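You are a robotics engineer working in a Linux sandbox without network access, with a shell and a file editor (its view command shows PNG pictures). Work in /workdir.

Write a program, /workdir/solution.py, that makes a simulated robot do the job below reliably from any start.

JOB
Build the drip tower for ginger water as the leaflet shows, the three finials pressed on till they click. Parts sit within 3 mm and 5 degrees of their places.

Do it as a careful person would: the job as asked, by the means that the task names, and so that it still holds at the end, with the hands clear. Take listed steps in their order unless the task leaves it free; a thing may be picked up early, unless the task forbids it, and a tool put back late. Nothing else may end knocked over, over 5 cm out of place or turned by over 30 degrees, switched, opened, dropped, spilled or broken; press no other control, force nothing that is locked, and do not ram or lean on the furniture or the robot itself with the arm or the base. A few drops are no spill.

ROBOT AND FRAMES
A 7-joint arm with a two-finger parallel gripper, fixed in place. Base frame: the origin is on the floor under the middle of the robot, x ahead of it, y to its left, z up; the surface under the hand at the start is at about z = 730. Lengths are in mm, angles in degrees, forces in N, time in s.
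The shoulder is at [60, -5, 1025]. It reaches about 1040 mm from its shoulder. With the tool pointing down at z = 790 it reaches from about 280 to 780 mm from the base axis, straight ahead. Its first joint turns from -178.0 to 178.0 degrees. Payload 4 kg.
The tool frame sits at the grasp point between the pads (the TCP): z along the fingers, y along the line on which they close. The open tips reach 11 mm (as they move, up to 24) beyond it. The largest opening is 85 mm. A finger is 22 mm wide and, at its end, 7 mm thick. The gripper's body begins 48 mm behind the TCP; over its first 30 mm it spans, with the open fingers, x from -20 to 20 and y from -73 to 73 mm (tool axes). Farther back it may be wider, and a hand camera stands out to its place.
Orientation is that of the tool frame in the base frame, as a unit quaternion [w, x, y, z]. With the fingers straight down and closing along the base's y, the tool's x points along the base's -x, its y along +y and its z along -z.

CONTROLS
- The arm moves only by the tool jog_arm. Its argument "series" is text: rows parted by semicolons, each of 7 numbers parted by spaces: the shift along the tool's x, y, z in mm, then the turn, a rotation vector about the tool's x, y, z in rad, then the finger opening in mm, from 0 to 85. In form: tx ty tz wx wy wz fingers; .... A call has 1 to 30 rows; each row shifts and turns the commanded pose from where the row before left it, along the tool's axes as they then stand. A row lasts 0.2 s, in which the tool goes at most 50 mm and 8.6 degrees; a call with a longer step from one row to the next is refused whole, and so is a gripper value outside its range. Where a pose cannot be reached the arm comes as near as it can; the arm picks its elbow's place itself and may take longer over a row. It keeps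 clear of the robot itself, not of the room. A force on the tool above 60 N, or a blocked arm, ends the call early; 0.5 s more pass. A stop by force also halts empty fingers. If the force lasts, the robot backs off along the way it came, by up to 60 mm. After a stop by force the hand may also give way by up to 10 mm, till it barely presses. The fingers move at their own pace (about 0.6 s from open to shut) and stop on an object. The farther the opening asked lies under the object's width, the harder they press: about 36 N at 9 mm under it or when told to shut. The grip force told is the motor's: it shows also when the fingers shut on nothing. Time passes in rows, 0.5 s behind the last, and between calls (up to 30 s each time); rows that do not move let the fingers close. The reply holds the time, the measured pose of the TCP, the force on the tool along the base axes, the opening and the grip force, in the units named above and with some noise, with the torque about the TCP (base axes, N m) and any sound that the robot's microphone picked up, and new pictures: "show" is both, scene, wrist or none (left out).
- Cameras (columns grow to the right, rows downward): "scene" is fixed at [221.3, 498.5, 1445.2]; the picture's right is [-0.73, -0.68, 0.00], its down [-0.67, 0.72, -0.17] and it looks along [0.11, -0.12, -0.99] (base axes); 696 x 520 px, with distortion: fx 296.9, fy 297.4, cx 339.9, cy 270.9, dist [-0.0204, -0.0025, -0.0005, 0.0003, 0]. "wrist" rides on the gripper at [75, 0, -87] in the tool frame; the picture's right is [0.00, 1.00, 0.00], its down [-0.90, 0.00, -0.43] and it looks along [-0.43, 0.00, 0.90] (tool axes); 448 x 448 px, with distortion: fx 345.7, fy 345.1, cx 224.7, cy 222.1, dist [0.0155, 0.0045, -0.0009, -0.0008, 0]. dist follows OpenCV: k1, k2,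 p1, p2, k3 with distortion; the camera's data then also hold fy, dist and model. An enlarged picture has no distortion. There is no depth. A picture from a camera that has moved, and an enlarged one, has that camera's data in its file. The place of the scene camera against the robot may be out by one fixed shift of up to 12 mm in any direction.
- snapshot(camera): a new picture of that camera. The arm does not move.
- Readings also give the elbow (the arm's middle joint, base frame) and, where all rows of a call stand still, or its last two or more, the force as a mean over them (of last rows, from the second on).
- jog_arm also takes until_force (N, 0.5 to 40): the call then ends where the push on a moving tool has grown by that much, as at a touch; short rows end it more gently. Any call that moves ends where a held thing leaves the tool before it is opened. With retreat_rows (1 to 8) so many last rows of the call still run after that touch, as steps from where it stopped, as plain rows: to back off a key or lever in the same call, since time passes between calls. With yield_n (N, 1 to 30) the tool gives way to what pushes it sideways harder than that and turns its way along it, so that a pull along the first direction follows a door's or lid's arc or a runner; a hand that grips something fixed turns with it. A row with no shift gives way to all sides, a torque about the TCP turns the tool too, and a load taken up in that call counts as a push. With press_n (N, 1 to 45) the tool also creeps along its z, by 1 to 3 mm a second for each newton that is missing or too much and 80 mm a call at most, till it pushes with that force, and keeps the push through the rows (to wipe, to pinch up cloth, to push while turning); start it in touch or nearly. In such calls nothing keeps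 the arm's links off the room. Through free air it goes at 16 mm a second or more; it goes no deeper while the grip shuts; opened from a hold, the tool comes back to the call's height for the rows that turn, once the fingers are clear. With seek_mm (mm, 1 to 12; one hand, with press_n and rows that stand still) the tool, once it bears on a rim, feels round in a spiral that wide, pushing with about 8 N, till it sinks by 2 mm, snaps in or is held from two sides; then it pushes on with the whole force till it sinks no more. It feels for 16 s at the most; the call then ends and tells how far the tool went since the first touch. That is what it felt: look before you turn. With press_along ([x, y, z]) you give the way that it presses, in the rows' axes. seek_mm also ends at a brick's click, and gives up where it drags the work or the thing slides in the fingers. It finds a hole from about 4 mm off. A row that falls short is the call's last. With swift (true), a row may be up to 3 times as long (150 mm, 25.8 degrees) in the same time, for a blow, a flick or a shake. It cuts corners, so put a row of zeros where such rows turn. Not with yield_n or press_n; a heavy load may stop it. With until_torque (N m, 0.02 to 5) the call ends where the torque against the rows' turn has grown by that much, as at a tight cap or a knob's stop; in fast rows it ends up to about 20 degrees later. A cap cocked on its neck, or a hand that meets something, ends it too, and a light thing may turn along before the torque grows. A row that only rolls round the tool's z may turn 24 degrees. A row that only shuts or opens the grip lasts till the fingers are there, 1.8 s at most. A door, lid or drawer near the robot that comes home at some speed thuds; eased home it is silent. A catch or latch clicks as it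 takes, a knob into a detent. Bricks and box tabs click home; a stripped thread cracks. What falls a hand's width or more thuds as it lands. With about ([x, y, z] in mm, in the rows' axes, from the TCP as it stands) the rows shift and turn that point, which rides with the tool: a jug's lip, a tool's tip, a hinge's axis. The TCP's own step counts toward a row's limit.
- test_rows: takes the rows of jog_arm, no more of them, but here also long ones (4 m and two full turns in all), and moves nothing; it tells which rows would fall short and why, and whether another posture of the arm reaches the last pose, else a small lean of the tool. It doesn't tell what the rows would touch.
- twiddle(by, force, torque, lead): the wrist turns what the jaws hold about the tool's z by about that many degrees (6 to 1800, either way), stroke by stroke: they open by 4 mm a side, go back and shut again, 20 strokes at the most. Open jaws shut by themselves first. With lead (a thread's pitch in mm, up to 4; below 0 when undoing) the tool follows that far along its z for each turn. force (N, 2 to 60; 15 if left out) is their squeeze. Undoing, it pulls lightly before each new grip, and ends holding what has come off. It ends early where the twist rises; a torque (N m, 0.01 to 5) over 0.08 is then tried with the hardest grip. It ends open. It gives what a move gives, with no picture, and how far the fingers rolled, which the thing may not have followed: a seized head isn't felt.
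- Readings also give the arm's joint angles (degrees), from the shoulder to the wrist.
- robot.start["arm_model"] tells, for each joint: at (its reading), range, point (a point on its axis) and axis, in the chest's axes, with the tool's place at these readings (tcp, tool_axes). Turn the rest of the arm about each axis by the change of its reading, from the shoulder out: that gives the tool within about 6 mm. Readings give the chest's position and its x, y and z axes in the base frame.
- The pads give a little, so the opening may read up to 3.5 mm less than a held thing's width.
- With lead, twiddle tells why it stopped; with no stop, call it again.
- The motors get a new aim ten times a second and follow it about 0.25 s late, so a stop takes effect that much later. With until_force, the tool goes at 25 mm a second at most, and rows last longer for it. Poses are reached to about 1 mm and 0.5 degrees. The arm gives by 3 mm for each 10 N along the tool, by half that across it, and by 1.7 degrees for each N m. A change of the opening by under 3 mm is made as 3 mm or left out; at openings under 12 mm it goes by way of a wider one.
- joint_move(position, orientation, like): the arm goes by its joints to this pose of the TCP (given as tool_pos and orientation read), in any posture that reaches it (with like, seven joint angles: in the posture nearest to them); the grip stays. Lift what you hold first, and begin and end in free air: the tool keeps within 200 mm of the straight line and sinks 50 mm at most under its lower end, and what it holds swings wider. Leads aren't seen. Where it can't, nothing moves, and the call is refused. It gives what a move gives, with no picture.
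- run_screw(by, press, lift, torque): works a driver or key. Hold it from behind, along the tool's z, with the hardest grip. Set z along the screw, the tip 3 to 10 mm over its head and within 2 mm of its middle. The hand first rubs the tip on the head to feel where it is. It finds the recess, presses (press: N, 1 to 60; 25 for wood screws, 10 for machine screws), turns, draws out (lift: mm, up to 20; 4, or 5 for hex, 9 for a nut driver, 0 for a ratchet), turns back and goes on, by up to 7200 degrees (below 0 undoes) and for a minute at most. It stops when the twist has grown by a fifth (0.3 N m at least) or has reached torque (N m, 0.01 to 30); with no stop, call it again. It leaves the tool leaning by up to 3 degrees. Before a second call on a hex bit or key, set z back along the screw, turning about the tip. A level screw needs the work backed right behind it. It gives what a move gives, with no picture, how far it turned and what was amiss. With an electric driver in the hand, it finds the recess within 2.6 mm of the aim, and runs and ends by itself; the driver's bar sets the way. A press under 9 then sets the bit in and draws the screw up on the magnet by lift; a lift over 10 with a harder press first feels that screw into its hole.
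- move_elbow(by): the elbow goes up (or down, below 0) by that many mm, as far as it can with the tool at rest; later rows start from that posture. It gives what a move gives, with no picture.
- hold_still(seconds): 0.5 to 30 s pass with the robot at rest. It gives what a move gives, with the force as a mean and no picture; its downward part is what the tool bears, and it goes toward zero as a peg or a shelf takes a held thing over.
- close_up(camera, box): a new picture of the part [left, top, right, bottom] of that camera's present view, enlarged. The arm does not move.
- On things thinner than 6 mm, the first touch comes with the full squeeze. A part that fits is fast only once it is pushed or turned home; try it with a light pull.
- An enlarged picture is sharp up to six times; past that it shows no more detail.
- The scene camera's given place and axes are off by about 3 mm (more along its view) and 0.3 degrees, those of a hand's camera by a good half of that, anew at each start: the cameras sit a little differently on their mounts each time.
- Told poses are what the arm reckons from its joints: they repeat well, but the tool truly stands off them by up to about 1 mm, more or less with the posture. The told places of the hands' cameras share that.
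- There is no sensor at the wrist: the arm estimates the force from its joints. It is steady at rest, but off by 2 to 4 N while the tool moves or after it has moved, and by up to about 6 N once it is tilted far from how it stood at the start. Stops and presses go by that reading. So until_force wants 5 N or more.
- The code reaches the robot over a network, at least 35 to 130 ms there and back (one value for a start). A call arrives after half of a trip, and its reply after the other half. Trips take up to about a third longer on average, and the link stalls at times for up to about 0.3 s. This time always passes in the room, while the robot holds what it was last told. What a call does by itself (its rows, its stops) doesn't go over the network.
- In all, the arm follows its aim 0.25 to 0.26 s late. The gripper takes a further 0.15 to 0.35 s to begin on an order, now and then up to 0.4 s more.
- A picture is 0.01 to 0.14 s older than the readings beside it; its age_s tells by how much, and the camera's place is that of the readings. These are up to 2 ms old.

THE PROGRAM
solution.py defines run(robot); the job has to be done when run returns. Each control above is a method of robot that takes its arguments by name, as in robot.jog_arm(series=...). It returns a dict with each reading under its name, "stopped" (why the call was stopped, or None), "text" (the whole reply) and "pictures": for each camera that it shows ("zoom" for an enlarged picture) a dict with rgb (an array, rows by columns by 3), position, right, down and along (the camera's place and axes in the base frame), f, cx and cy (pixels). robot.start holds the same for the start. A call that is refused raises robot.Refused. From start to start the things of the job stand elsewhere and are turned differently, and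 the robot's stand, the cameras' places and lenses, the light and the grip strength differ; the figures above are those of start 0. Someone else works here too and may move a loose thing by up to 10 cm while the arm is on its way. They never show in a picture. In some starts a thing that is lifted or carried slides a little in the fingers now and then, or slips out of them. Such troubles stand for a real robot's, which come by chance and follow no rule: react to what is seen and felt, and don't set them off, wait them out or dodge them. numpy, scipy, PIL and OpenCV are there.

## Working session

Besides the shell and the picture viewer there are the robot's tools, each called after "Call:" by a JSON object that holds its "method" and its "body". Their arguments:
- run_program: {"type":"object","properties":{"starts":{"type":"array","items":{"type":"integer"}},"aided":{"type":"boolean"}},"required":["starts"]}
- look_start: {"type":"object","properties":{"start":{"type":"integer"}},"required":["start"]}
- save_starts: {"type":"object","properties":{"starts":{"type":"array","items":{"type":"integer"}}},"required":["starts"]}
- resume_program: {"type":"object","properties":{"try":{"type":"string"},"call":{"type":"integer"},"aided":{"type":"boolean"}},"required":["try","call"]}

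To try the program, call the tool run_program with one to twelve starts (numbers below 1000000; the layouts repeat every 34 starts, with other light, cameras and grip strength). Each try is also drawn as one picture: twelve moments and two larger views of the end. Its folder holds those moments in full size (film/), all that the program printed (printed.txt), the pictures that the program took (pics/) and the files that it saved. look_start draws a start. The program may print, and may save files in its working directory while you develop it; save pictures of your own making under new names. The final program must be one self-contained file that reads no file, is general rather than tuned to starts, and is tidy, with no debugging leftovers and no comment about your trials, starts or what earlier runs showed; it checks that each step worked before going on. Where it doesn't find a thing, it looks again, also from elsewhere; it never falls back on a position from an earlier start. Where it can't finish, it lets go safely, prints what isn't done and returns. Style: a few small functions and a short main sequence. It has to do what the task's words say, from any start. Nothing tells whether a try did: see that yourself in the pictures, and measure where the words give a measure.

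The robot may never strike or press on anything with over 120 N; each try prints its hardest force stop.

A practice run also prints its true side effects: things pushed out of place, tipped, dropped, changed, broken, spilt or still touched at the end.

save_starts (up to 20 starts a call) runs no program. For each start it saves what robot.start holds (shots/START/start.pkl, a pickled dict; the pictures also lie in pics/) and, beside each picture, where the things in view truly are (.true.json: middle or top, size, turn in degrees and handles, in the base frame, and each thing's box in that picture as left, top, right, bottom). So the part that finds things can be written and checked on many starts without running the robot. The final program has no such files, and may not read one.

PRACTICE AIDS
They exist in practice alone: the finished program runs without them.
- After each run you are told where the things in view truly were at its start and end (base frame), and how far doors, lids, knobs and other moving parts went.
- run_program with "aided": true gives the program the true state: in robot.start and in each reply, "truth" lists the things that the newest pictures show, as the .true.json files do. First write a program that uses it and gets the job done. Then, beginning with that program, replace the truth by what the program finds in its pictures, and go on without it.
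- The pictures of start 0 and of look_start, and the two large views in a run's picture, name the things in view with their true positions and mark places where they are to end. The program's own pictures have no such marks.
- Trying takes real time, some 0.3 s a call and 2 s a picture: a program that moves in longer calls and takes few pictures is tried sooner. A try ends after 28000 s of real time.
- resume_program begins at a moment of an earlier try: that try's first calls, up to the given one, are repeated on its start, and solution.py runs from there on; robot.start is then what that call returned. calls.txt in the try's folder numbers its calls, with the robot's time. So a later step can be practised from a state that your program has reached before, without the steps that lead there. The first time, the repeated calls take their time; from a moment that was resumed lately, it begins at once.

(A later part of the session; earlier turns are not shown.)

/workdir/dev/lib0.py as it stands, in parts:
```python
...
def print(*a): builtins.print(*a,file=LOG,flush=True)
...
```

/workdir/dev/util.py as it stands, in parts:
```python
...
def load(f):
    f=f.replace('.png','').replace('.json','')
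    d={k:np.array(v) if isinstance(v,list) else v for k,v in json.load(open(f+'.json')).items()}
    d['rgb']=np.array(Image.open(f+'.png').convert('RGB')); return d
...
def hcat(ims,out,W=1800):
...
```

```bash
cd /workdir && cat src/f_bench.py src/h_dev.py
```

```text
# ---------------------------------------------------------------- keeping track of the table

SEARCH_ORDER = [((BASE, DECK, RACK), standing_guesses),
                ([shape for shape in STOCK if isinstance(shape, Round) and shape.colour != "glass"], standing_guesses),
                ((TANK, CARAFE), standing_guesses),
                (list(STOCK), lying_guesses)]
POSSIBLE, LIKELY, SURE = 0.2, 0.3, 0.5  # likenesses


def facing(point, lean, roll, distance):
    """The tool pointing at a point from a distance, leaning away from the shoulder and rolled about its own axis."""
    return pose(point) @ spin("ZYZ", bearing(point - SHOULDER) + 180, 180 + lean, roll) @ pose(-distance * UP)


class Held(Thing):
    """A part between the pads, with its pose in the tool's frame; seen is that pose as the camera measures it."""

    def __init__(self, part, tool, hold, width):
        super().__init__(part.shape, inverse(tool) @ part.pose)
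        self.pose[1, 3] = inverse(hold.tool)[1, 3] if slant(part.pose) < 15 and part.shape is not DECK else self.pose[1, 3]
        self.origin, self.hold, self.width, self.seen = part, hold, width, self.pose

    def as_held(self):
        hold = copy(self.hold)
        hold.tool = inverse(self.pose)
        return hold


class Bench:
    """The arm with its camera, and the things known to be on the table."""

    def __init__(self, robot):
        self.robot, self.arm = robot, Arm(robot)
        self.tint, self.correction, self.table = None, np.eye(4), None
        self.offsets = []  # of the camera's told place from where the tool's readings put it
        self.loose, self.tower, self.held, self.in_doubt = [], [], None, True
        first = self.view(self.noted(robot.start["pictures"]["wrist"]))
        self.lens, self.mount, self.frame = first.lens, inverse(self.arm.at) @ first.told, np.array(first.free.shape[::-1])

    @property
    def things(self):
        return self.tower + self.loose

    def others(self, part):
        return [thing for thing in self.things if thing is not part]

    def noted(self, picture):
        self.offsets.append(picture["position"] - carry(self.arm.at, CAMERA))
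        return picture, self.arm.at, self.arm.reply["width"]

    def shot(self, point=None, span=None):
        """A picture from the hand, enlarged round a point if one is given, with the tool's pose and opening."""
        if point is None:
            return self.noted(self.robot.snapshot(camera="wrist")["pictures"]["wrist"])
        seen = self.lens @ carry(inverse(self.arm.at @ self.mount), point)
        half = int(np.clip(span * self.lens[0, 0] / seen[2], self.frame.min() / 10, self.frame.min() / 2 - 1))
        middle = np.clip(seen[:2] / seen[2], half, self.frame - half - 1).astype(int)
        return self.noted(self.robot.close_up(camera="wrist", box=np.r_[middle - half, middle + half].tolist())["pictures"]["zoom"])

    def view(self, shot):
        return View(*shot, self.tint, np.median(self.offsets, axis=0), self.correction)

    def look(self, point=None, span=None):
        return self.view(self.shot(point, span))

    def riding(self):
        """Points all over the hand and what it holds, in the tool's frame."""
        points = hand_points(round(self.arm.reply["width"]))
        return points if self.held is None else np.vstack([points, carry(self.held.pose, self.held.shape.hull())])

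    def move(self, way, **options):
        arrived = self.arm.jog(way, **options)
        log("  move", arrived, self.arm.at[:3, 3], self.arm.reply["stopped"], self.arm.reply["contact_force"], self.arm.reply["width"], self.arm.reply["time"]) if not arrived and "until_force" not in options else 0  # DEV
        if self.held is not None and (self.arm.reply["width"] < self.held.width - 5 or "left the tool" in str(self.arm.reply["stopped"])):
            name, self.held = self.held.shape.name, None
            raise Lost(f"the {name} slipped out of the fingers")
        return arrived

    def travel(self, goal):
        up, across, down = way_between(self.arm.aim, goal, self.riding(), self.things)
        arrived = self.move(up[1:] + across[1:])
        if not (self.arm.settle(down[0]) or arrived) or not self.move(down[1:]):
            raise Trouble("the arm was held up on its way")

    def can_stand(self, tool):
        return clearance([tool], self.riding(), self.things) > 25

    def inspect(self, point, span, angles):
        """Enlarged pictures of a point from several (lean, roll) of the tool."""
        views = []
        for lean, roll in angles:
            tools = (facing(point, lean + more, roll, distance) for more in (0, 10, 20, 30) for distance in (190, 260, 330))
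            tool = next((tool for tool in tools if tool[2, 3] > TABLE + 200 and self.can_stand(tool)), None)
            if tool is not None:
                self.travel(tool)
                views.append(self.look(point, span))
        return views

    def overview(self, offset):
        """Pictures of the whole table from two arcs above it."""
        shots = []
        for radius, bearings in ((420, np.linspace(78, -50, 7)), (660, np.linspace(-52, 76, 8))):
            for angle in bearings + offset:
                spot = SHOULDER * [1, 1, 0] + carry(spin("z", angle), [radius, 0, 0])
                tools = (facing(spot + height * UP, 20, 0, 0) for height in (1070, 1130, 1190))
                tool = next(filter(self.can_stand, tools), None)
                if tool is not None:
                    self.travel(tool) if self.things or not self.arm.settle(tool) else None
                    shots.append(self.shot())
        return shots

    def calibrate(self, base):
        """Finds how the camera really sits on the hand, from how the base seems to shift as the hand turns round it."""
        views = self.inspect(base.middle, 105, ((5, -120), (5, 0), (5, 120), (20, 60), (20, -60)))
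        seen = []
        for view in views:
            fit = base.moved(slide([view], [base], 10)[0])
            move, support = refine([view], [fit], [5, 5, 5, 1, 1, 2])
            seen += [(view.told, carry(inverse(view.told) @ move @ fit.pose, BASE.hull()))] * int(support > 0.35)
        if len(seen) < 4:
            raise Lost("the base is not where it was")

        def parts(guess):
            return twist(guess[:6] * [2, 2, 2, 0.003, 0.003, 0.003]), base.pose @ pose([*guess[6:8], 0]) @ spin("z", guess[8])

        def misfit(guess):
            correction, place = parts(guess)
            errors = [carry(told @ correction, points) - carry(place, BASE.hull()) for told, points in seen]
            return np.r_[np.ravel(errors) / (0.3 * np.sqrt(len(errors[0]))), guess[:6]]

        fit = least_squares(misfit, np.zeros(9))
        log("calibrate", fit.x * [2, 2, 2, .3, .3, .3, 1, 1, 1], "cost %.1f" % fit.cost, len(seen))  # DEV
        self.correction, base.pose = parts(fit.x)

    def candidates(self, views, chart, shape, guesser):
        guesses = (entry for entry in guesser(chart, shape, self.things)
                   if cv2.pointPolygonTest(self.table, np.float32(entry[0][0].middle[:2]), True) > -10
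                   and not any(overlap(entry[0][0], thing) for thing in self.things))
        count = 12 if shape in (PALE_POST, DARK_POST) and guesser is standing_guesses else STOCK[shape] + 3
        return [best_fit(views, *entry, self.things) for entry in islice(guesses, count)]

    def missing(self, shape):
        return STOCK[shape] - sum(thing.shape is shape for thing in self.things)

    def find(self, views, chart, shapes, guesser):
        """Adds the missing things of these shapes; where the pictures leave doubt, it looks closer first."""
        fits = [fit for shape in shapes if self.missing(shape) for fit in self.candidates(views, chart, shape, guesser)]
        for score, thing in likeliest(fits, self.things, POSSIBLE, spare=1):
            sure = [other for rating, other in likeliest(fits, self.things, SURE) if other.shape is thing.shape]
            if score < SURE and len(sure) < self.missing(thing.shape) and isinstance(thing.shape, Round):
                close = self.inspect(thing.middle, thing.shape.reach + 20, ((15, -70), (15, 70)))
                fits = [best_fit(close, [fit[1]], 8, self.things) if np.linalg.norm(fit[1].middle - thing.middle) < 25 else fit
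                        for fit in fits]
                log("  inspected", thing.shape.name, "%.2f" % score, thing.middle, [(t.shape.name, round(s, 2)) for s, t in fits if np.linalg.norm(t.middle - thing.middle) < 25])  # DEV
        log("found", *("%s %.2f %s t%.0f|" % (t.shape.name, s, t.pose[:3, 3].round(), slant(t.pose)) for s, t in likeliest(fits, self.things, LIKELY)))  # DEV
        self.loose += [thing for _, thing in likeliest(fits, self.things, LIKELY)]

    def still_there(self, views, thing):
        views = best_views(views, thing.middle)
        return bool(views) and likeness(views, thing, self.things) > LIKELY

    def survey(self, offset):
        """Looks over the whole table, forgets what is no longer where it was, and finds what is missing."""
        shots = self.overview(offset)
        self.tint = table_chroma([shot[0] for shot in shots])
        views = [self.view(shot) for shot in shots]
        coarse = Chart(views, (600, 150), 800, 4.0)
        if not self.tower:
            self.table, self.loose = coarse.table_outline(), [coarse.leaflet()]
            self.find(views, coarse, [BASE], standing_guesses)
            if self.missing(BASE):
                raise Lost("the base is not to be seen")
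            self.calibrate(self.loose[-1])
            self.tower, views = [self.loose.pop()], [self.view(shot) for shot in shots]
        self.loose = [thing for thing in self.loose if thing.shape is LEAFLET or self.still_there(views, thing)]
        fine = Chart(views, (600, 150), 700)
        for shapes, guesser in SEARCH_ORDER:
            self.find(views, coarse if BASE in shapes and guesser is standing_guesses else fine, shapes, guesser)
        self.in_doubt = False
import pickle, sys  # DEV
run0, LOOKS, DUMPS = run, [], []  # DEV
def dev_dump():  # DEV
    tb, out = sys.exc_info()[2], []  # DEV
    while tb:  # DEV
        out.append((tb.tb_frame.f_code.co_name, {k: flat(v) for k, v in tb.tb_frame.f_locals.items() if flat(v) is not None})); tb = tb.tb_next  # DEV
    pickle.dump(out, open("crash%d.pkl" % len(DUMPS), "wb")); DUMPS.append(1)  # DEV
def run(robot):  # DEV
    try: run0(robot)  # DEV
    except Exception: dev_dump(); raise  # DEV
    finally: pickle.dump(LOOKS, open("looks.pkl", "wb"))  # DEV
def flat(v):  # DEV
    if isinstance(v, Thing): return ("T", v.shape.name, v.pose.copy())  # DEV
    if isinstance(v, Bench): return dict(tower=flat(v.tower), loose=flat(v.loose), aim=v.arm.aim, held=flat(v.held))  # DEV
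    if isinstance(v, (list, tuple)): return [flat(x) for x in v]  # DEV
    return v if isinstance(v, (np.ndarray, int, float, str)) else None  # DEV
def dev_look(bench, view, tag, extra=None):  # DEV
    LOOKS.append(dict(tag=tag, lens=view.lens, told=view.told, correction=bench.correction, offset=np.median(bench.offsets, axis=0), at=bench.arm.at, width=bench.arm.reply["width"], tint=bench.tint, extra=flat(extra), time=bench.arm.reply["time"], **flat(bench)))  # DEV
```

```bash
cd /workdir && cat src/g_build.py
```

```text
# ---------------------------------------------------------------- picking up

PICK_RISE, PLACE_RISE, HOVER = 100, 70, 25


def plan_transfer(bench, seat, avoid):
    """The easiest way to bring a part to the seat: the part, the hold, and the tool's pose for picking it up."""
    parts, best = [thing for thing in bench.loose if thing.shape is seat.shape], (np.inf, None)
    if not parts:
        raise Lost(f"no {seat.shape.name} is to be seen")
    for hold in holds_for(seat.shape):
        place_cost = best_tool(hold, seat, bench.things, PLACE_RISE)[0] if hold.cost < best[0] else np.inf
        for part in parts:
            if hold.cost + place_cost < best[0]:
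                cost, tool = best_tool(hold, part, bench.others(part), PICK_RISE, avoid)
                best = min(best, (hold.cost + place_cost + cost, (part, hold, tool)), key=lambda entry: entry[0])
    log("plan cost %.1f" % best[0], best[1] and ("slant %.0f w %d" % (180 - slant(best[1][2]), best[1][1].width), best[1][1].tool[:3, 3], best[1][0].middle))  # DEV
    if best[1] is None:
        raise Lost(f"no grip on the {seat.shape.name} leaves the hand room")
    return best[1]


def sight(bench, part):
    """Looks at a part at rest and corrects its pose; returns the move that this took."""
    views, others = [bench.look(part.middle, part.shape.reach + 15)], bench.others(part)
    shift = slide(views, [part], 8, others)[0]
    move, support = refine(views, [part.moved(shift)], freedom_of(part), others)
    log("  sight %.2f" % support, carry(move @ shift, part.middle) - part.middle, "t%.1f" % slant(move @ part.pose)); dev_look(bench, views[0], "sight", part.moved(move @ shift))  # DEV
    if support < LIKELY:
        bench.loose.remove(part)
        raise Lost(f"the {part.shape.name} is not where it was")
    part.pose = move @ shift @ part.pose
    return move @ shift


def fit_in_hand(view, tool, guess):
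    """The pose in the tool's frame at which the held part shows, and how well. Only a deck can shift across the pads."""
    freedom = [3, 3, 3, 3, 4, 4] if guess.shape is DECK else [3, 0.3, 3, 0.3, 4, 0.3]
    turned = [guess.moved(tool @ spin("y", pitch)) for pitch in range(-40, 41, 5)]
    shift, _, slid = max(((*slide([view], [part], 25, axes=tool[:3, [0, 2]].T), part) for part in turned), key=lambda entry: entry[1])
    starts = [(guess.moved(tool), 2, 0.05), (slid.moved(shift), 2, 0)]
    starts += [(guess.moved(tool @ spin("z", yaw)), 6, 0) for yaw in (-9, 0, 9) if guess.shape is DECK]
    fits = []
    for part, reach, bonus in starts:
        for reach in (reach, 2):
            move, support = refine([view], [part], freedom, axes=tool[:3, :3], reach=reach)
            part = part.moved(move)
        fits.append((support + bonus, inverse(tool) @ part.pose, support))
    return max(fits, key=lambda fit: fit[0])[1:]


def check_hold(bench):
    """Follows any slide of the part between the pads since it was last seen there."""
    held = bench.held
    view, before = bench.look(carry(bench.arm.at, held.middle), held.shape.reach + 15), Thing(held.shape, held.seen)
    unmoved = refine([view], [before.moved(bench.arm.at)], [0.2] * 3 + [0.05] * 3, reach=1)[1]
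    seen, support = fit_in_hand(view, bench.arm.at, before)
    change = seen @ inverse(held.seen)
    log("  hold %.2f %.2f" % (unmoved, support), carry(change, held.middle) - held.middle, np.degrees(Rotation.from_matrix(change[:3, :3]).as_rotvec()), "foot", carry(change, held.pose[:3, 3]) - held.pose[:3, 3], "w", bench.arm.reply["width"]); dev_look(bench, view, "hold", Thing(held.shape, seen))  # DEV
    if support < LIKELY:
        raise Trouble(f"the {held.shape.name} cannot be made out between the fingers")
    if held.shape is DECK:
        held.pose = held.seen = seen
    elif support > unmoved + 0.06:
        log("  SLID")  # DEV
        held.pose, held.seen = change @ held.pose, seen


def pick_up(bench, part, hold, tool):
    arm, part.pose = bench.arm, tool @ inverse(hold.tool)
    arm.fingers(hold.opening)
    bench.travel(shifted(tool, PICK_RISE * UP))
    above = carry(part.pose, part.shape.hull())[:, 2].max() + 10 - carry(tool, hand_points(hold.opening))[:, 2].min()
    for rise in (above, 0):
        tool = sight(bench, part) @ tool
        if not bench.move([shifted(tool, (arm.aim[2, 3] - tool[2, 3]) * UP), shifted(tool, rise * UP)], step=5, until_force=9):
            raise Lost(f"the fingers met something by the {part.shape.name}")
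    if np.linalg.norm(carry(sight(bench, part), tool[:3, 3]) - tool[:3, 3]) > 4:
        raise Trouble(f"the {part.shape.name} shifted between the fingers")
    width = arm.fingers(0)
    log("  width", width, hold.width, arm.at[:3, 3] - tool[:3, 3])  # DEV
    if abs(width - hold.width) > 4:
        arm.fingers(hold.opening)
        raise Lost(f"the fingers did not close on the {part.shape.name}")
    bench.loose.remove(part)
    bench.held = Held(part, arm.at, hold, width)
    view = bench.look(part.middle, part.shape.reach + 15)
    bench.held.seen, support = fit_in_hand(view, arm.at, bench.held)
    d = bench.held.seen @ inverse(bench.held.pose); log("  base %.2f" % support, carry(d, bench.held.middle) - bench.held.middle, np.degrees(Rotation.from_matrix(d[:3, :3]).as_rotvec())); dev_look(bench, view, "base", Thing(part.shape, bench.held.seen))  # DEV
    bench.move([shifted(arm.aim, 20 * UP)], step=7)
    bench.move([shifted(tool, PICK_RISE * UP)], step=20)
    check_hold(bench)


# ---------------------------------------------------------------- setting down

PROBES = [(0, 0, 0)] + [carry(spin("z", angle + side), [radius, 0, 0])
                        for radius, angles in ((1.8, (0, 60, 120)), (3.6, (0, 30, 150, 60, 120, 90)))
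                        for angle in angles for side in (0, 180)]


def check_seat(bench, seat, depth):
    """Measures where the seat is by the parts that make it up, and moves it and the tower to match."""
    mates = [thing for thing in bench.tower if thing.distance(carry(seat.pose, seat.shape.hull())).min() < 25]
    views, others = [bench.look(seat.pose[:3, 3] + depth * UP, 55)], bench.things + [bench.held.moved(bench.arm.at)]
    move, support = refine(views, mates, [1.5, 1.5, 0.01, 0.01, 0.01, 0.01], others)
    log("  seat %.2f" % support, move[:3, 3], [t.shape.name for t in mates]); dev_look(bench, views[0], "seat", [t.moved(move) for t in mates])  # DEV
    if support < POSSIBLE:
        raise Lost("the tower is not where it was")
    for thing in bench.tower + [seat]:
        thing.pose = move @ thing.pose


def lower(bench, goal, depth):
    """Lowers the tool gently till it bears on something; returns how far above the goal that is."""
    for height, step in ((depth + 3, 5), (depth - 5, 1), (3, 2.5), (-10, 1)):
        if bench.arm.aim[2, 3] > goal[2, 3] + height and not bench.move([shifted(goal, height * UP)], step=step, until_force=8):
            log("  in", bench.arm.at[:3, 3] - goal[:3, 3], bench.arm.reply["contact_force"], bench.arm.reply["stopped"] is None)  # DEV
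            return bench.arm.at[2, 3] - goal[2, 3]
    raise Lost("nothing was felt where the seat should be")


def insert(bench, seat, depth):
    """Brings the held part into its seat, trying again round about where it comes to rest on the rim."""
    for probe in PROBES:
        goal = seat.pose @ inverse(bench.held.pose)
        goal = shifted(goal, carry(spin("z", bearing(goal[:, 0])), probe))
        bench.move([shifted(goal, (depth + HOVER) * UP)], step=10)
        if lower(bench, goal, depth) < min(0.6 * depth, 7):
            return
        bench.move([shifted(bench.arm.aim, HOVER * UP)], step=10)
        check_hold(bench)
    raise Trouble(f"the {seat.shape.name} does not go into its seat")


def press_home(bench, finial):
    """Presses a finial down with the shut finger tips, harder and harder till it snaps on; returns whether it did."""
    arm, snaps = bench.arm, bench.arm.snaps
    arm.fingers(0)
    centre = finial.pose[:3, 3] + (FINIAL.height - FINIAL.radius) * UP
    goal = pose(centre, arm.aim[:3, :3]) @ pose(-(FINIAL.radius + tip_reach(0)) * UP)
    bench.move([shifted(goal, HOVER * UP)], step=10)
    lower(bench, goal, 3)
    start = arm.aim
    for push in range(3, 50, 3):
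        if arm.snaps > snaps or arm.reply["contact_force"][2] > 50 or np.linalg.norm(arm.at[:3, 3] - start[:3, 3]) > 6:
            break
        arm.send([np.r_[-1.5 * start[2, :3], 0, 0, 0]] * 2)
        arm.aim = shifted(start, -push * UP)
    log("  pressed", arm.at[:3, 3] - goal[:3, 3], arm.at[2, 3] - arm.aim[2, 3], arm.reply["contact_force"], arm.snaps > snaps)  # DEV
    bench.move([start, shifted(start, PLACE_RISE * UP)], step=10)
    return arm.snaps > snaps


def let_go(bench):
    opening, bench.held = bench.held.hold.opening, None
    bench.arm.fingers(opening)
    bench.move([shifted(bench.arm.aim, PLACE_RISE * UP)], step=10)


def is_seated(bench, views, part):
    move, support = refine(views, [part], [1.5, 1.5, 1.5, 1.5, 1.5, 1], bench.things)
    log("  placed %.2f" % support, carry(move, part.middle) - part.middle, "t%.1f" % slant(move)); dev_look(bench, views[0], "placed", part.moved(move))  # DEV
    return support > LIKELY


def set_down(bench, seat, depth):
    held, snaps = bench.held, bench.arm.snaps
    tool = best_tool(held.as_held(), seat, bench.things, PLACE_RISE)[1]
    if tool is None:
        raise Trouble(f"the {seat.shape.name} cannot be set down as it is held")
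    seat.pose = tool @ held.pose
    bench.travel(shifted(tool, PLACE_RISE * UP))
    check_hold(bench)
    bench.move([shifted(seat.pose @ inverse(held.pose), (depth + HOVER) * UP)], step=10)
    if seat.shape is not DECK:
        check_seat(bench, seat, depth)
    insert(bench, seat, depth)
    let_go(bench)
    if seat.shape is FINIAL and bench.arm.snaps == snaps:
        press_home(bench, seat)
    bench.tower.append(seat)
    if not is_seated(bench, [bench.look(seat.middle, seat.shape.reach + 25)], seat):
        log("  NOT SEATED")  # DEV


def put_back(bench):
    """Returns the held part to where it was taken from."""
    origin = bench.held.origin
    bench.travel(shifted(origin.pose @ inverse(bench.held.pose), PLACE_RISE * UP))
    insert(bench, origin, 30)
    let_go(bench)
    bench.loose.append(origin)


# ---------------------------------------------------------------- the job

def install(bench, shape, place, depth):
    """Carries out one step, afresh after each trouble; returns whether it is done."""
    tried = []
    for attempt in range(6):
        try:
            if bench.held is not None:
                put_back(bench)
            if bench.in_doubt:
                bench.survey(offset=5 * (attempt % 3) - 5 * (attempt > 0))
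            seat = Thing(shape, bench.tower[0].pose @ pose(place))
            part, hold, tool = plan_transfer(bench, seat, tried)
            tried.append(tool)
            pick_up(bench, part, hold, tool)
            set_down(bench, seat, depth)
            return True
        except Trouble as trouble:
            print(f"Trying again: {trouble}.")
            log("TROUBLE", trouble, bench.arm.reply["time"], bench.arm.at[:3, 3]); dev_dump()  # DEV
            bench.in_doubt |= isinstance(trouble, Lost)
            bench.arm.jog(raised(bench.arm.aim, bench.arm.aim[2, 3] + PLACE_RISE)[1:], step=10)
    return False


def run(robot):
    bench = Bench(robot)
    bench.arm.jog(raised(bench.arm.aim, 1060))
    for number, (shape, place, depth) in enumerate(STEPS):
        log("==", shape.name, bench.arm.reply["time"])  # DEV
        if not install(bench, shape, place, depth):
            print("Not in place:", ", ".join(shape.name for shape, _, _ in STEPS[number:]))
            return
    print("The drip tower is built.")
```

```bash
cd /workdir && ls runs | tail -20 && ls runs/023_start0 | head -30 && cat dev/t13.py dev/crash.py dev/lg.sh && python3 -c "
import json
d=json.load(open('shots/0/pics/000_scene.true.json'))
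print(json.dumps(d)[:2500])"
```

```text
011_start0
011_start1
011_start16
011_start19
011_start26
011_start28
012_start5
013_start5
014_start5
015_start5
016_start5
017_start5
018_start5
019_start5
020_start5
021_start5
022_start5
023_start0
023_start16
023_start17
calls.txt
crash0.pkl
crash1.pkl
crash10.pkl
crash11.pkl
crash2.pkl
crash3.pkl
crash4.pkl
crash5.pkl
crash6.pkl
crash7.pkl
crash8.pkl
crash9.pkl
film
film.png
log.txt
looks.pkl
pics
printed.txt
solution.py
from crash import *
d=rundir(0); S=surveys(d); ims=[]
for k,shape,spot,cr in ((0,FUNNEL,(218,356,751),0),(1,FUNNEL,(218,356,751),0),(5,VALVE,(103,638,748),8),(6,VALVE,(103,638,748),8)):
    V=S[k](); B=[x for x in crash(d,cr).values() if 'bench' in x][0]['bench']; known=B['tower']+B['loose']
    ch=Chart(V,(600,150),700)
    b=ch.blobs(shape); print(k,shape.name,b[:6,:2].tolist())
    bv=best_views(V,np.array(spot,float))
    for v in bv:
        c=v.project(np.array(spot,float)).astype(int); ims.append(Image.fromarray(v.rgb.clip(0,255).astype('u1')).crop((c[0]-50,c[1]-50,c[0]+50,c[1]+50)).resize((300,300),Image.BICUBIC))
    col=ch.colour(shape.colour,TABLE+shape.radius*.8); i,j=int((spot[1]+550)/2),int((spot[0]+100)/2)
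    ims.append(Image.fromarray((col[i-50:i+50,j-50:j+50]*255).astype('u1')).convert('RGB').resize((300,300)))
    g=[Thing(shape, pose([*spot[:2],0]) @ spin("z", yaw) @ rest) for rest in shape.lying() for yaw in range(0, 360, 15)]
    s,t=best_fit(V,g,14,known); print('  from truth %.2f'%s,t.middle,slant(t.pose),[round(slant(r)) for r in shape.lying()],'colour %.2f'%colour_share(bv,t,known))
hcat(ims,'../v/a.png',1530)
from data import *
np.set_printoptions(precision=1,suppress=True,linewidth=170)
SH={s.name:s for s in [*STOCK,LEAFLET]}
def un(v):
    if isinstance(v,tuple) and v and isinstance(v[0],str) and v[0]=='T': return Thing(SH[v[1]],v[2])
    if isinstance(v,list): return [un(x) for x in v]
    if isinstance(v,dict): return {k:un(x) for k,x in v.items()}
    return v
def crash(d,k=0): return {n:un(l) for n,l in pickle.load(open(d+f'/crash{k}.pkl','rb'))}

from util import load
import json
def rundir(s,k=-1): return sorted(glob.glob(f'/workdir/runs/*_start{s}'))[k]
def looks(d):
    L=un(pickle.load(open(d+'/looks.pkl','rb')))
    J=[(f,json.load(open(f))) for f in sorted(glob.glob(d+'/pics/*.json')) if 'true' not in f and 'scene' not in f]
    k=0
    for l in L:
        p=l['told'][:3,3]+l['offset']
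        e=[np.linalg.norm(np.array(j['position'])-p)+abs(j['cx']-l['lens'][0,2])+abs(j['cy']-l['lens'][1,2])+abs(j['f']-l['lens'][0,0])+1e-4*i+(i<k)*0.3 for i,(f,j) in enumerate(J)]
        k=int(np.argmin(e)); l['file']=J[k][0]; k+=1
    return L
def view_of(l,corr=None): return View(load(l['file']),l['at'],l['width'],l['tint'],l['offset'],l['correction'] if corr is None else corr)
def surveys(d):
    """groups of wrist views of a run"""
    l=un(pickle.load(open(d+'/looks.pkl','rb')))[-1]
    fs=sorted(glob.glob(d+'/pics/*_wrist.png'),key=lambda f:int(f.split('/')[-1].split('_')[0]))[1:]
    ns=[int(f.split('/')[-1].split('_')[0]) for f in fs]
    groups=[[]]
    for i,f in enumerate(fs):
        if i and ns[i]-ns[i-1]>7: groups.append([])
        groups[-1].append(f)
    mount=inverse(l['at'])@l['told']
    def mk(f):
        p=load(f); told=pose(p['position']-l['offset'],Rotation.from_matrix(np.c_[p['right'],p['down'],p['along']]).as_matrix())
        return View(p,told@inverse(mount),70,l['tint'],l['offset'],l['correction'])
    return [lambda g=g:[mk(f) for f in g] for g in groups]
#!/bin/bash
# lg.sh START [from] [to] : compact log
d=$(ls -d /workdir/runs/*_start$1 | tail -1)
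sed -n "/${2:-.}/,/${3:-NEVER}/p" $d/log.txt | grep -v '^found$' | sed 's/np.float64//g; s/array//g; s/  */ /g; s/-0\. /0 /g' | cut -c1-${W:-170}
{"time_s": 0.0, "things": [{"name": "tower base", "centre": [487.0, 382.0, 741.0], "size": [156.0, 140.0, 22.0], "yaw": -44.0, "tilt": 0, "foot_top_z": [730.0, 752.0], "box": [264, 180, 323, 245]}, {"name": "pale post", "centre": [132.0, 520.0, 811.0], "size": [18.0, 18.0, 123.0], "yaw": -43.0, "tilt": 0, "foot_top_z": [750.0, 873.0], "box": [358, 350, 370, 364]}, {"name": "dark post", "centre": [175.0, 565.0, 814.0], "size": [18.0, 18.0, 144.0], "yaw": -43.0, "tilt": 0, "foot_top_z": [742.0, 886.0], "box": [328, 352, 338, 367]}, {"name": "pale post", "centre": [169.0, 485.0, 811.0], "size": [18.0, 18.0, 123.0], "yaw": -43.0, "tilt": 0, "foot_top_z": [750.0, 873.0], "box": [356, 328, 367, 338]}, {"name": "dark post", "centre": [211.0, 530.0, 814.0], "size": [18.0, 18.0, 144.0], "yaw": -43.0, "tilt": 0, "foot_top_z": [742.0, 886.0], "box": [326, 329, 336, 340]}, {"name": "pale post", "centre": [205.0, 451.0, 811.0], "size": [18.0, 18.0, 123.0], "yaw": -43.0, "tilt": 0, "foot_top_z": [750.0, 873.0], "box": [354, 303, 365, 313]}, {"name": "dark post", "centre": [248.0, 496.0, 814.0], "size": [18.0, 18.0, 144.0], "yaw": -43.0, "tilt": 0, "foot_top_z": [742.0, 886.0], "box": [325, 305, 335, 315]}, {"name": "tower deck", "centre": [221.0, 763.0, 743.0], "size": [132.0, 118.0, 12.0], "yaw": 69.0, "tilt": 7, "foot_top_z": [730.0, 756.0], "box": [222, 371, 295, 444]}, {"name": "tower deck", "centre": [377.0, 619.0, 748.0], "size": [132.0, 118.0, 12.0], "yaw": 119.0, "tilt": 0, "foot_top_z": [742.0, 754.0], "box": [223, 280, 287, 346]}, {"name": "ginger basket", "centre": [587.0, 178.0, 747.0], "size": [53.0, 53.0, 34.0], "yaw": -171.0,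 "tilt": 0, "foot_top_z": [730.0, 764.0], "box": [310, 119, 331, 144]}, {"name": "cumin basket", "centre": [690.0, -31.0, 743.0], "size": [53.0, 53.0, 26.0], "yaw": 148.0, "tilt": 0, "foot_top_z": [730.0, 756.0], "box": [336, 49, 356, 71]}, {"name": "lemon peel basket", "centre": [690.0, 420.0, 743.0], "size": [53.0, 53.0, 26.0], "yaw": 160.0, "tilt": 0, "foot_top_z": [730.0, 756.0], "box": [215, 159, 239, 182]}, {"name": "carafe", "centre": [433.0, 242.0, 761.0], "size": [58.0, 58.0, 62.0], "yaw": -66.0, "tilt": 0, "foot_top_z": [730.0, 792.0], "box": [335, 167, 360, 200]}, {"name": "drip funnel", "centre": [218.0, 356.0, 751.0], "size": [53.0, 53.0, 56.0], "yaw": -127.0, "tilt": 51, "foot_top_z": [707.0, 795.0], "box": [371, 265, 398, 290]}, {"name": "filter disc", "centre": [830.0, 316.0, 738.0], "size": [44.0, 44.0, 17.0], "yaw": 
```

View /workdir/start0/pics/000_scene.png

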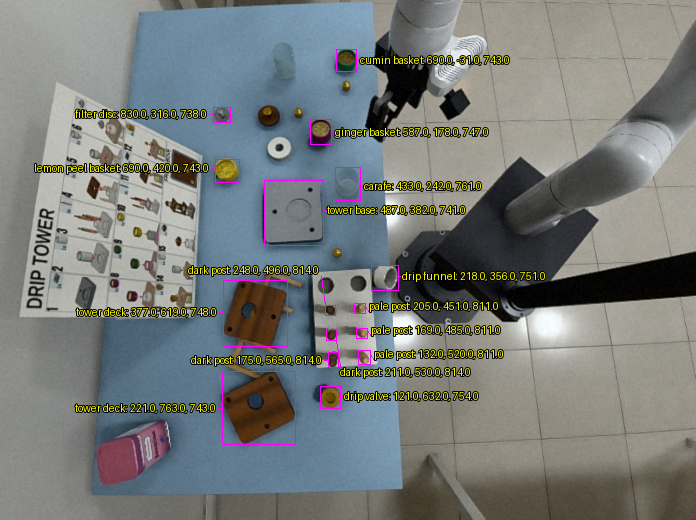

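```bash
cd /workdir/dev && cat mont.py && cat data.py && python3 - <<'E'
from PIL import Image
ims=[Image.open(f'../shots/{s}/pics/000_scene.png').convert('RGB') for s in range(34)]
for part in range(2):
    M=Image.new('RGB',(6*300,3*330))
    for i,im in enumerate(ims[part*17:part*17+17]):
        M.paste(im.crop((0,0,470,520)).resize((300,330),Image.LANCZOS),((i%6)*300,(i//6)*330))
    M.save(f'../v/all{part}.png')
E
```

```text
import sys
from PIL import Image,ImageDraw
def mont(files,out,cols=3,size=448):
    rows=(len(files)+cols-1)//cols
    m=Image.new('RGB',(cols*size,rows*size))
    for k,f in enumerate(files):
        i=Image.open(f).convert('RGB'); s=size/max(i.size); i=i.resize((int(i.width*s),int(i.height*s)),Image.LANCZOS)
        ImageDraw.Draw(i).text((3,3),f.split('/')[-1][:-4],fill='red',font_size=13)
        m.paste(i,((k%cols)*size,(k//cols)*size))
    m.save(out)
if __name__=='__main__':
    mont(sys.argv[4:],sys.argv[1],int(sys.argv[2]),int(sys.argv[3]))
import sys,pickle,glob,time
sys.path.insert(0,'/workdir/dev')
for f in sorted(glob.glob('/workdir/src/*.py')): exec(compile(open(f).read(),f,'exec'))
from PIL import Image
from util import hcat
def toolpose(t,q): return pose(t,Rotation.from_quat([*q[1:],q[0]]).as_matrix())
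def dataset(s,corr=np.eye(4),run='011'):
    I=pickle.load(open(f'/workdir/runs/{run}_start{s}/idx.pkl','rb'));T=pickle.load(open(f'/workdir/runs/{run}_start{s}/truth.pkl','rb'))
    tint=table_chroma([i[1] for i in I if i[0]=='survey'])
    V=[]; off=np.median([p["position"]-carry(toolpose(t,q),CAMERA) for _,p,t,q,w in I],0)
    for tag,p,t,q,w in I:
        v=View(p,toolpose(t,q),w,tint,off,corr); v.tag=tag; v.tool=toolpose(t,q); V.append(v)
    return V,T
def draw(v,things,k=1,others=(),crop=None,size=None):
    im=cv2.resize((v.rgb*(0.5+0.5*v.free[...,None])).clip(0,255).astype('u1'),None,fx=k,fy=k,interpolation=cv2.INTER_CUBIC)
    for t in things:
        P,_=outline(v,[t],others)
        for x,y in (v.project(P)+.5)*k-.5: 
            if 0<=x<im.shape[1]-1 and 0<=y<im.shape[0]-1: im[int(y+.5),int(x+.5)]=(255,0,0) if t.shape.colour not in('magenta','wood') else (0,255,0)
    im=Image.fromarray(im)
    if crop:
        c=v.project(things[0].middle)*k; h=crop/v.pixel_size(things[0].middle)*k; im=im.crop([int(a) for a in (c[0]-h,c[1]-h,c[0]+h,c[1]+h)])
    if size: im=im.resize((size,size),Image.LANCZOS)
    return im
```

View /workdir/v/all0.png

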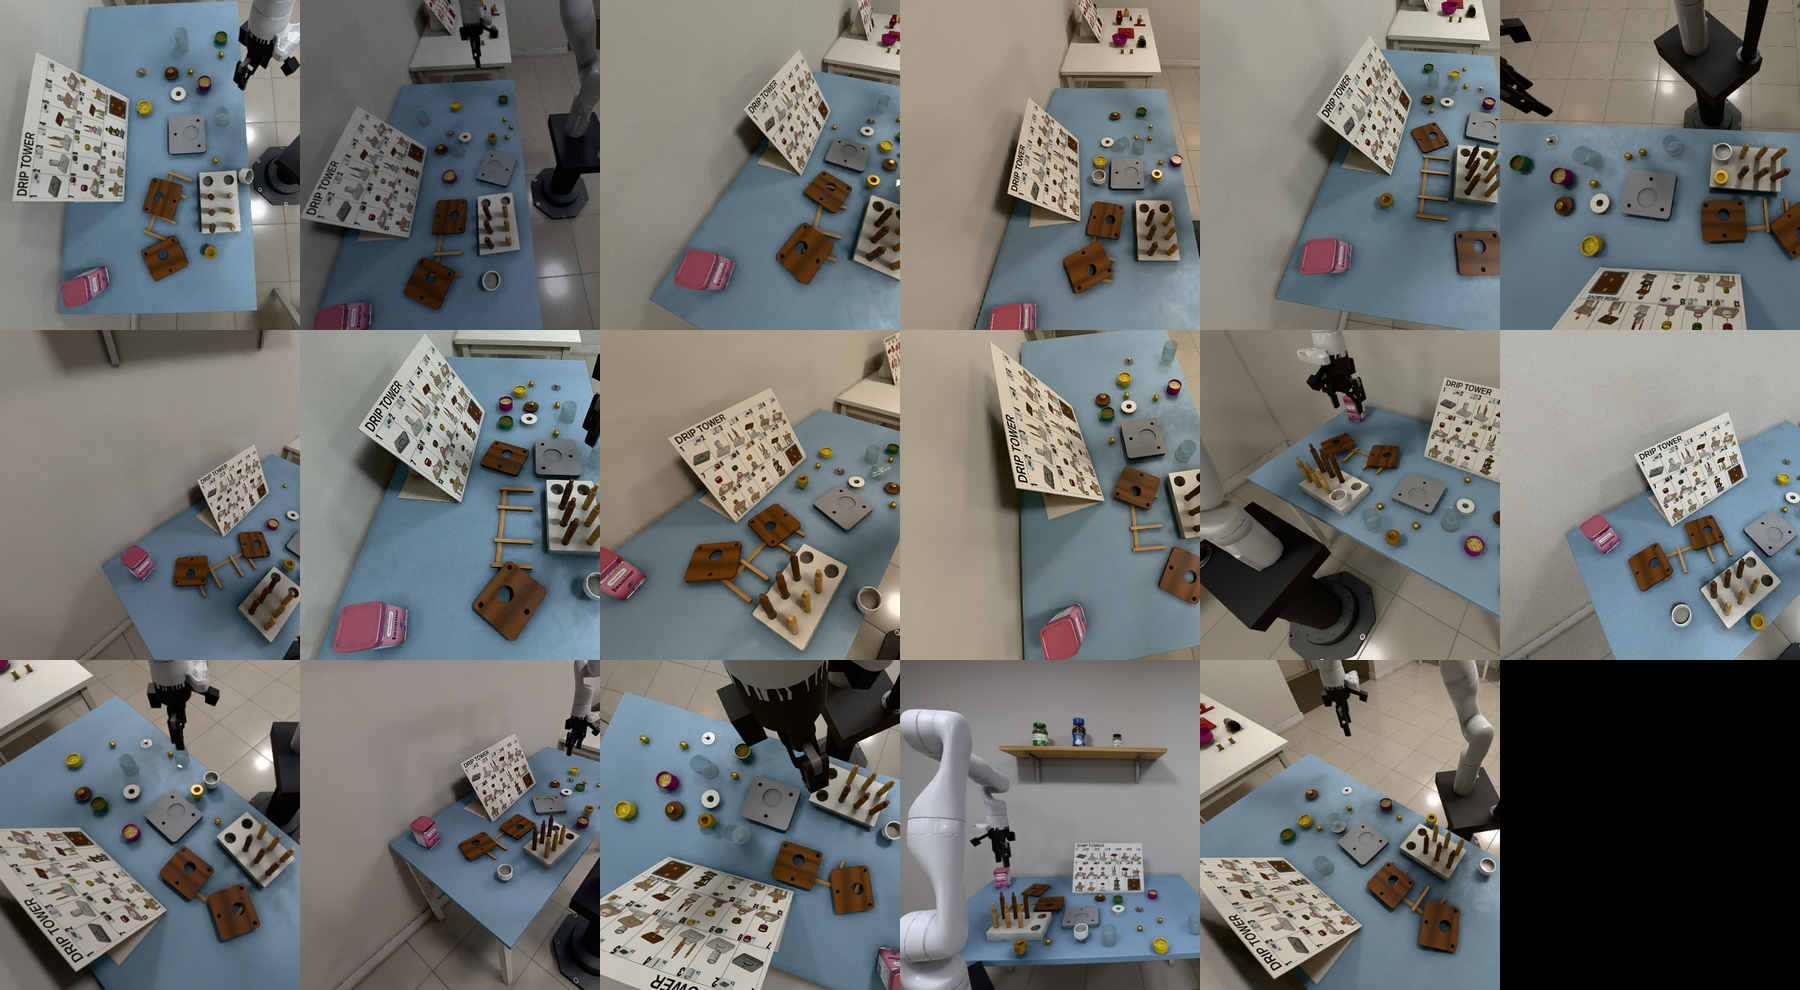

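```bash
cd /workdir/dev && python3 - <<'E'
from PIL import Image
from util import hcat
a=Image.open('../shots/8/pics/000_scene.png').convert('RGB').crop((380,160,520,300)).resize((560,560),Image.BICUBIC)
b=Image.open('../shots/15/pics/000_scene.png').convert('RGB').crop((60,320,260,500)).resize((620,560),Image.BICUBIC)
hcat([a,b],'../v/a.png',1200)
E
```

```text
(no output)
```

View /workdir/v/a.png

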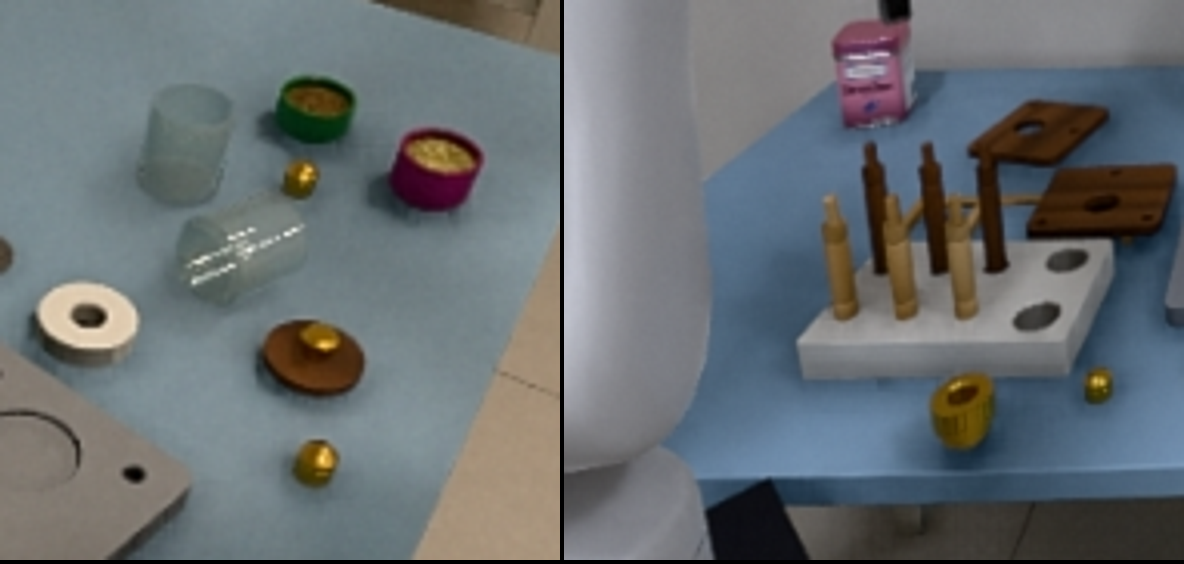

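View /workdir/v/all1.png

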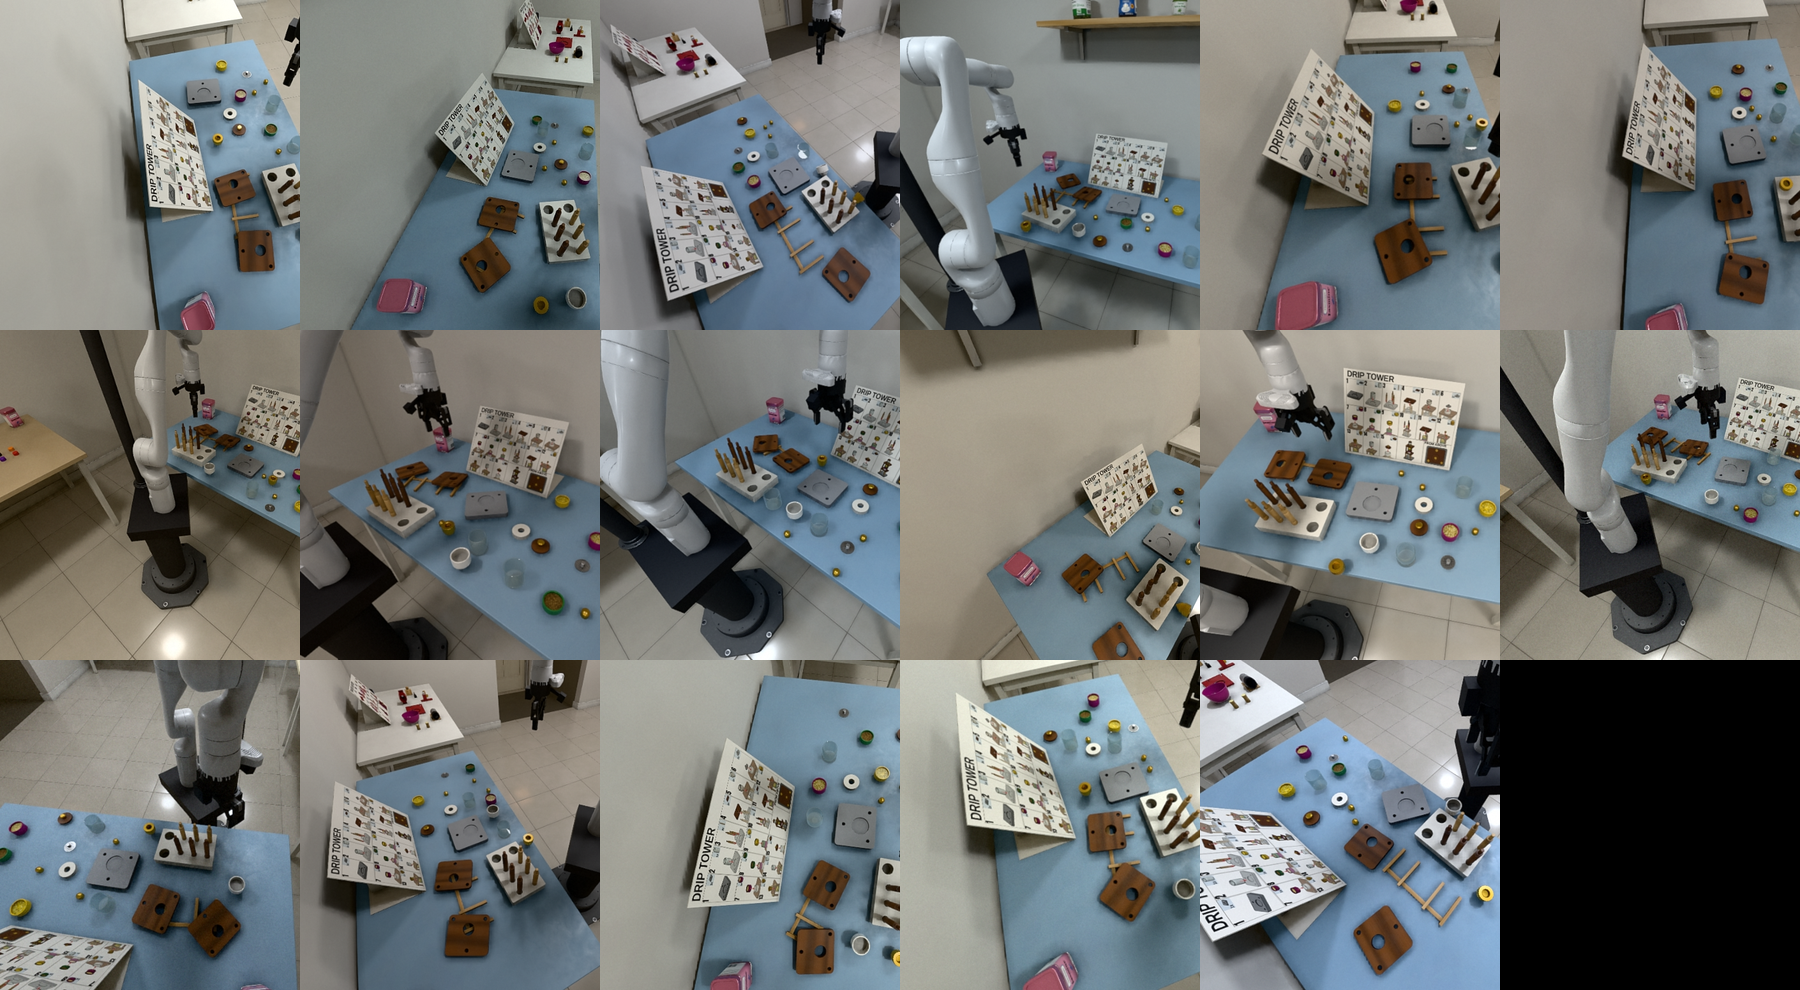

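```bash
cd /workdir/dev && cat ed.py && for s in 0 16 17; do grep -E "inspected|^found .+" ../runs/023_start$s/log.txt | head -9 | sed 's/np.float64//g; s/  */ /g' | cut -c1-420; echo; done
```

```text
def sub(f,a,b):
    f='/workdir/src/'+f; s=open(f).read(); assert a in s,(f,a); open(f,'w').write(s.replace(a,b,1))
def between(f,a,b,new):
    f='/workdir/src/'+f; s=open(f).read(); i=s.index(a); j=s.index(b,i) if b else len(s); open(f,'w').write(s[:i]+new+s[j:])
found base 0.56 [489. 382. 730.] t0|
found rack 0.80 [217. 486. 730.] t0| deck 0.72 [376. 620. 740.] t0| deck 0.71 [221. 764. 737.] t7|
 inspected cumin basket 0.50 [690.8 -30.8 743. ] [('cumin basket', (0.77)), ('lemon peel basket', (0.08)), ('lemon peel basket', (0.08)), ('valve', (0.3)), ('lid', (0.14))]
 inspected lid 0.31 [728. 235. 744.] [('ring', (0.06)), ('finial', (0.29)), ('lid', (0.69))]
found cumin basket 0.77 [689. -31. 730.] t0| finial 0.70 [638. 27. 730.] t0| lid 0.69 [728. 234. 730.] t0| filter disc 0.67 [831. 318. 730.] t0| valve 0.66 [121. 632. 730.] t0| finial 0.64 [336. 383. 730.] t0| ginger basket 0.61 [587. 179. 730.] t0| pale post 0.59 [205. 451. 750.] t0| finial 0.59 [676. 175. 730.] t0| ring 0.57 [637. 284. 730.] t0| pale post 0.56 [132. 519. 750.] t0| pale post 0.55 [168. 485. 750.] t0
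 inspected carafe 0.40 [433.1 242.3 761. ] [('carafe', (0.52))]
 inspected tank 0.29 [789.9 105.8 767. ] [('tank', (0.44)), ('carafe', (0.27))]
found carafe 0.52 [433. 242. 730.] t0| tank 0.44 [789. 104. 730.] t0|
 inspected funnel 0.27 [316.7 472.1 749. ] [('funnel', (0.2))]

found base 0.63 [536. 215. 730.] t0|
found deck 0.73 [308. 565. 740.] t7| deck 0.73 [447. 406. 743.] t0| rack 0.73 [275. 302. 730.] t0|
 inspected cumin basket 0.50 [841.8 132. 743. ] [('cumin basket', (0.72)), ('lemon peel basket', (0.07)), ('finial', (0.26)), ('finial', (0.26)), ('valve', (0.29))]
 inspected ring 0.49 [637.7 124.2 739. ] [('ring', (0.47)), ('filter disc', (0.21)), ('filter disc', (0.21))]
found finial 0.78 [380. 119. 730.] t0| finial 0.75 [596. 27. 730.] t0| cumin basket 0.72 [841. 131. 730.] t0| lid 0.72 [771. -87. 730.] t0| valve 0.71 [251. 168. 730.] t0| pale post 0.68 [260. 267. 750.] t0| funnel 0.66 [100. 409. 730.] t0| finial 0.64 [721. 115. 730.] t0| filter disc 0.64 [609. -92. 730.] t0| ginger basket 0.64 [430. 44. 730.] t0| pale post 0.63 [225. 303. 750.] t0| lemon peel basket 0.61 [778. 70. 
 inspected tank 0.35 [638.1 124.4 768. ] [('tank', (0.42))]
 inspected carafe 0.30 [680. 300.9 761. ] [('carafe', (0.45))]
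found carafe 0.45 [680. 301. 730.] t0| tank 0.42 [638. 124. 731.] t0|
 inspected tank 0.32 [638. 124.4 768. ] [('tank', (0.45))]

found base 0.67 [807. 97. 730.] t0|
found rack 0.87 [263. 358. 730.] t0| deck 0.73 [276. 598. 738.] t6| deck 0.72 [449. 440. 742.] t0|
 inspected cumin basket 0.47 [439.9 128.1 743. ] [('cumin basket', (0.8)), ('lemon peel basket', (0.08)), ('valve', (0.3))]
found cumin basket 0.80 [440. 128. 730.] t0| finial 0.78 [ 582. -121. 730.] t0| finial 0.73 [599. -29. 730.] t0| valve 0.72 [608. 299. 730.] t0| finial 0.72 [366. 203. 730.] t0| funnel 0.66 [132. 448. 730.] t0| dark post 0.63 [294. 368. 742.] t0| dark post 0.62 [222. 438. 742.] t0| ginger basket 0.62 [643. 31. 730.] t0| ring 0.61 [636. 142. 730.] t0| pale post 0.60 [179. 394. 750.] t0| lid 0.59 [561. 194. 730.] t0| d
 inspected tank 0.39 [487.7 21.2 767. ] [('tank', (0.48)), ('carafe', (0.29))]
found carafe 0.51 [319. 154. 730.] t0| tank 0.48 [488. 21. 730.] t0|
found cumin basket 0.52 [415. 134. 730.] t0|
```

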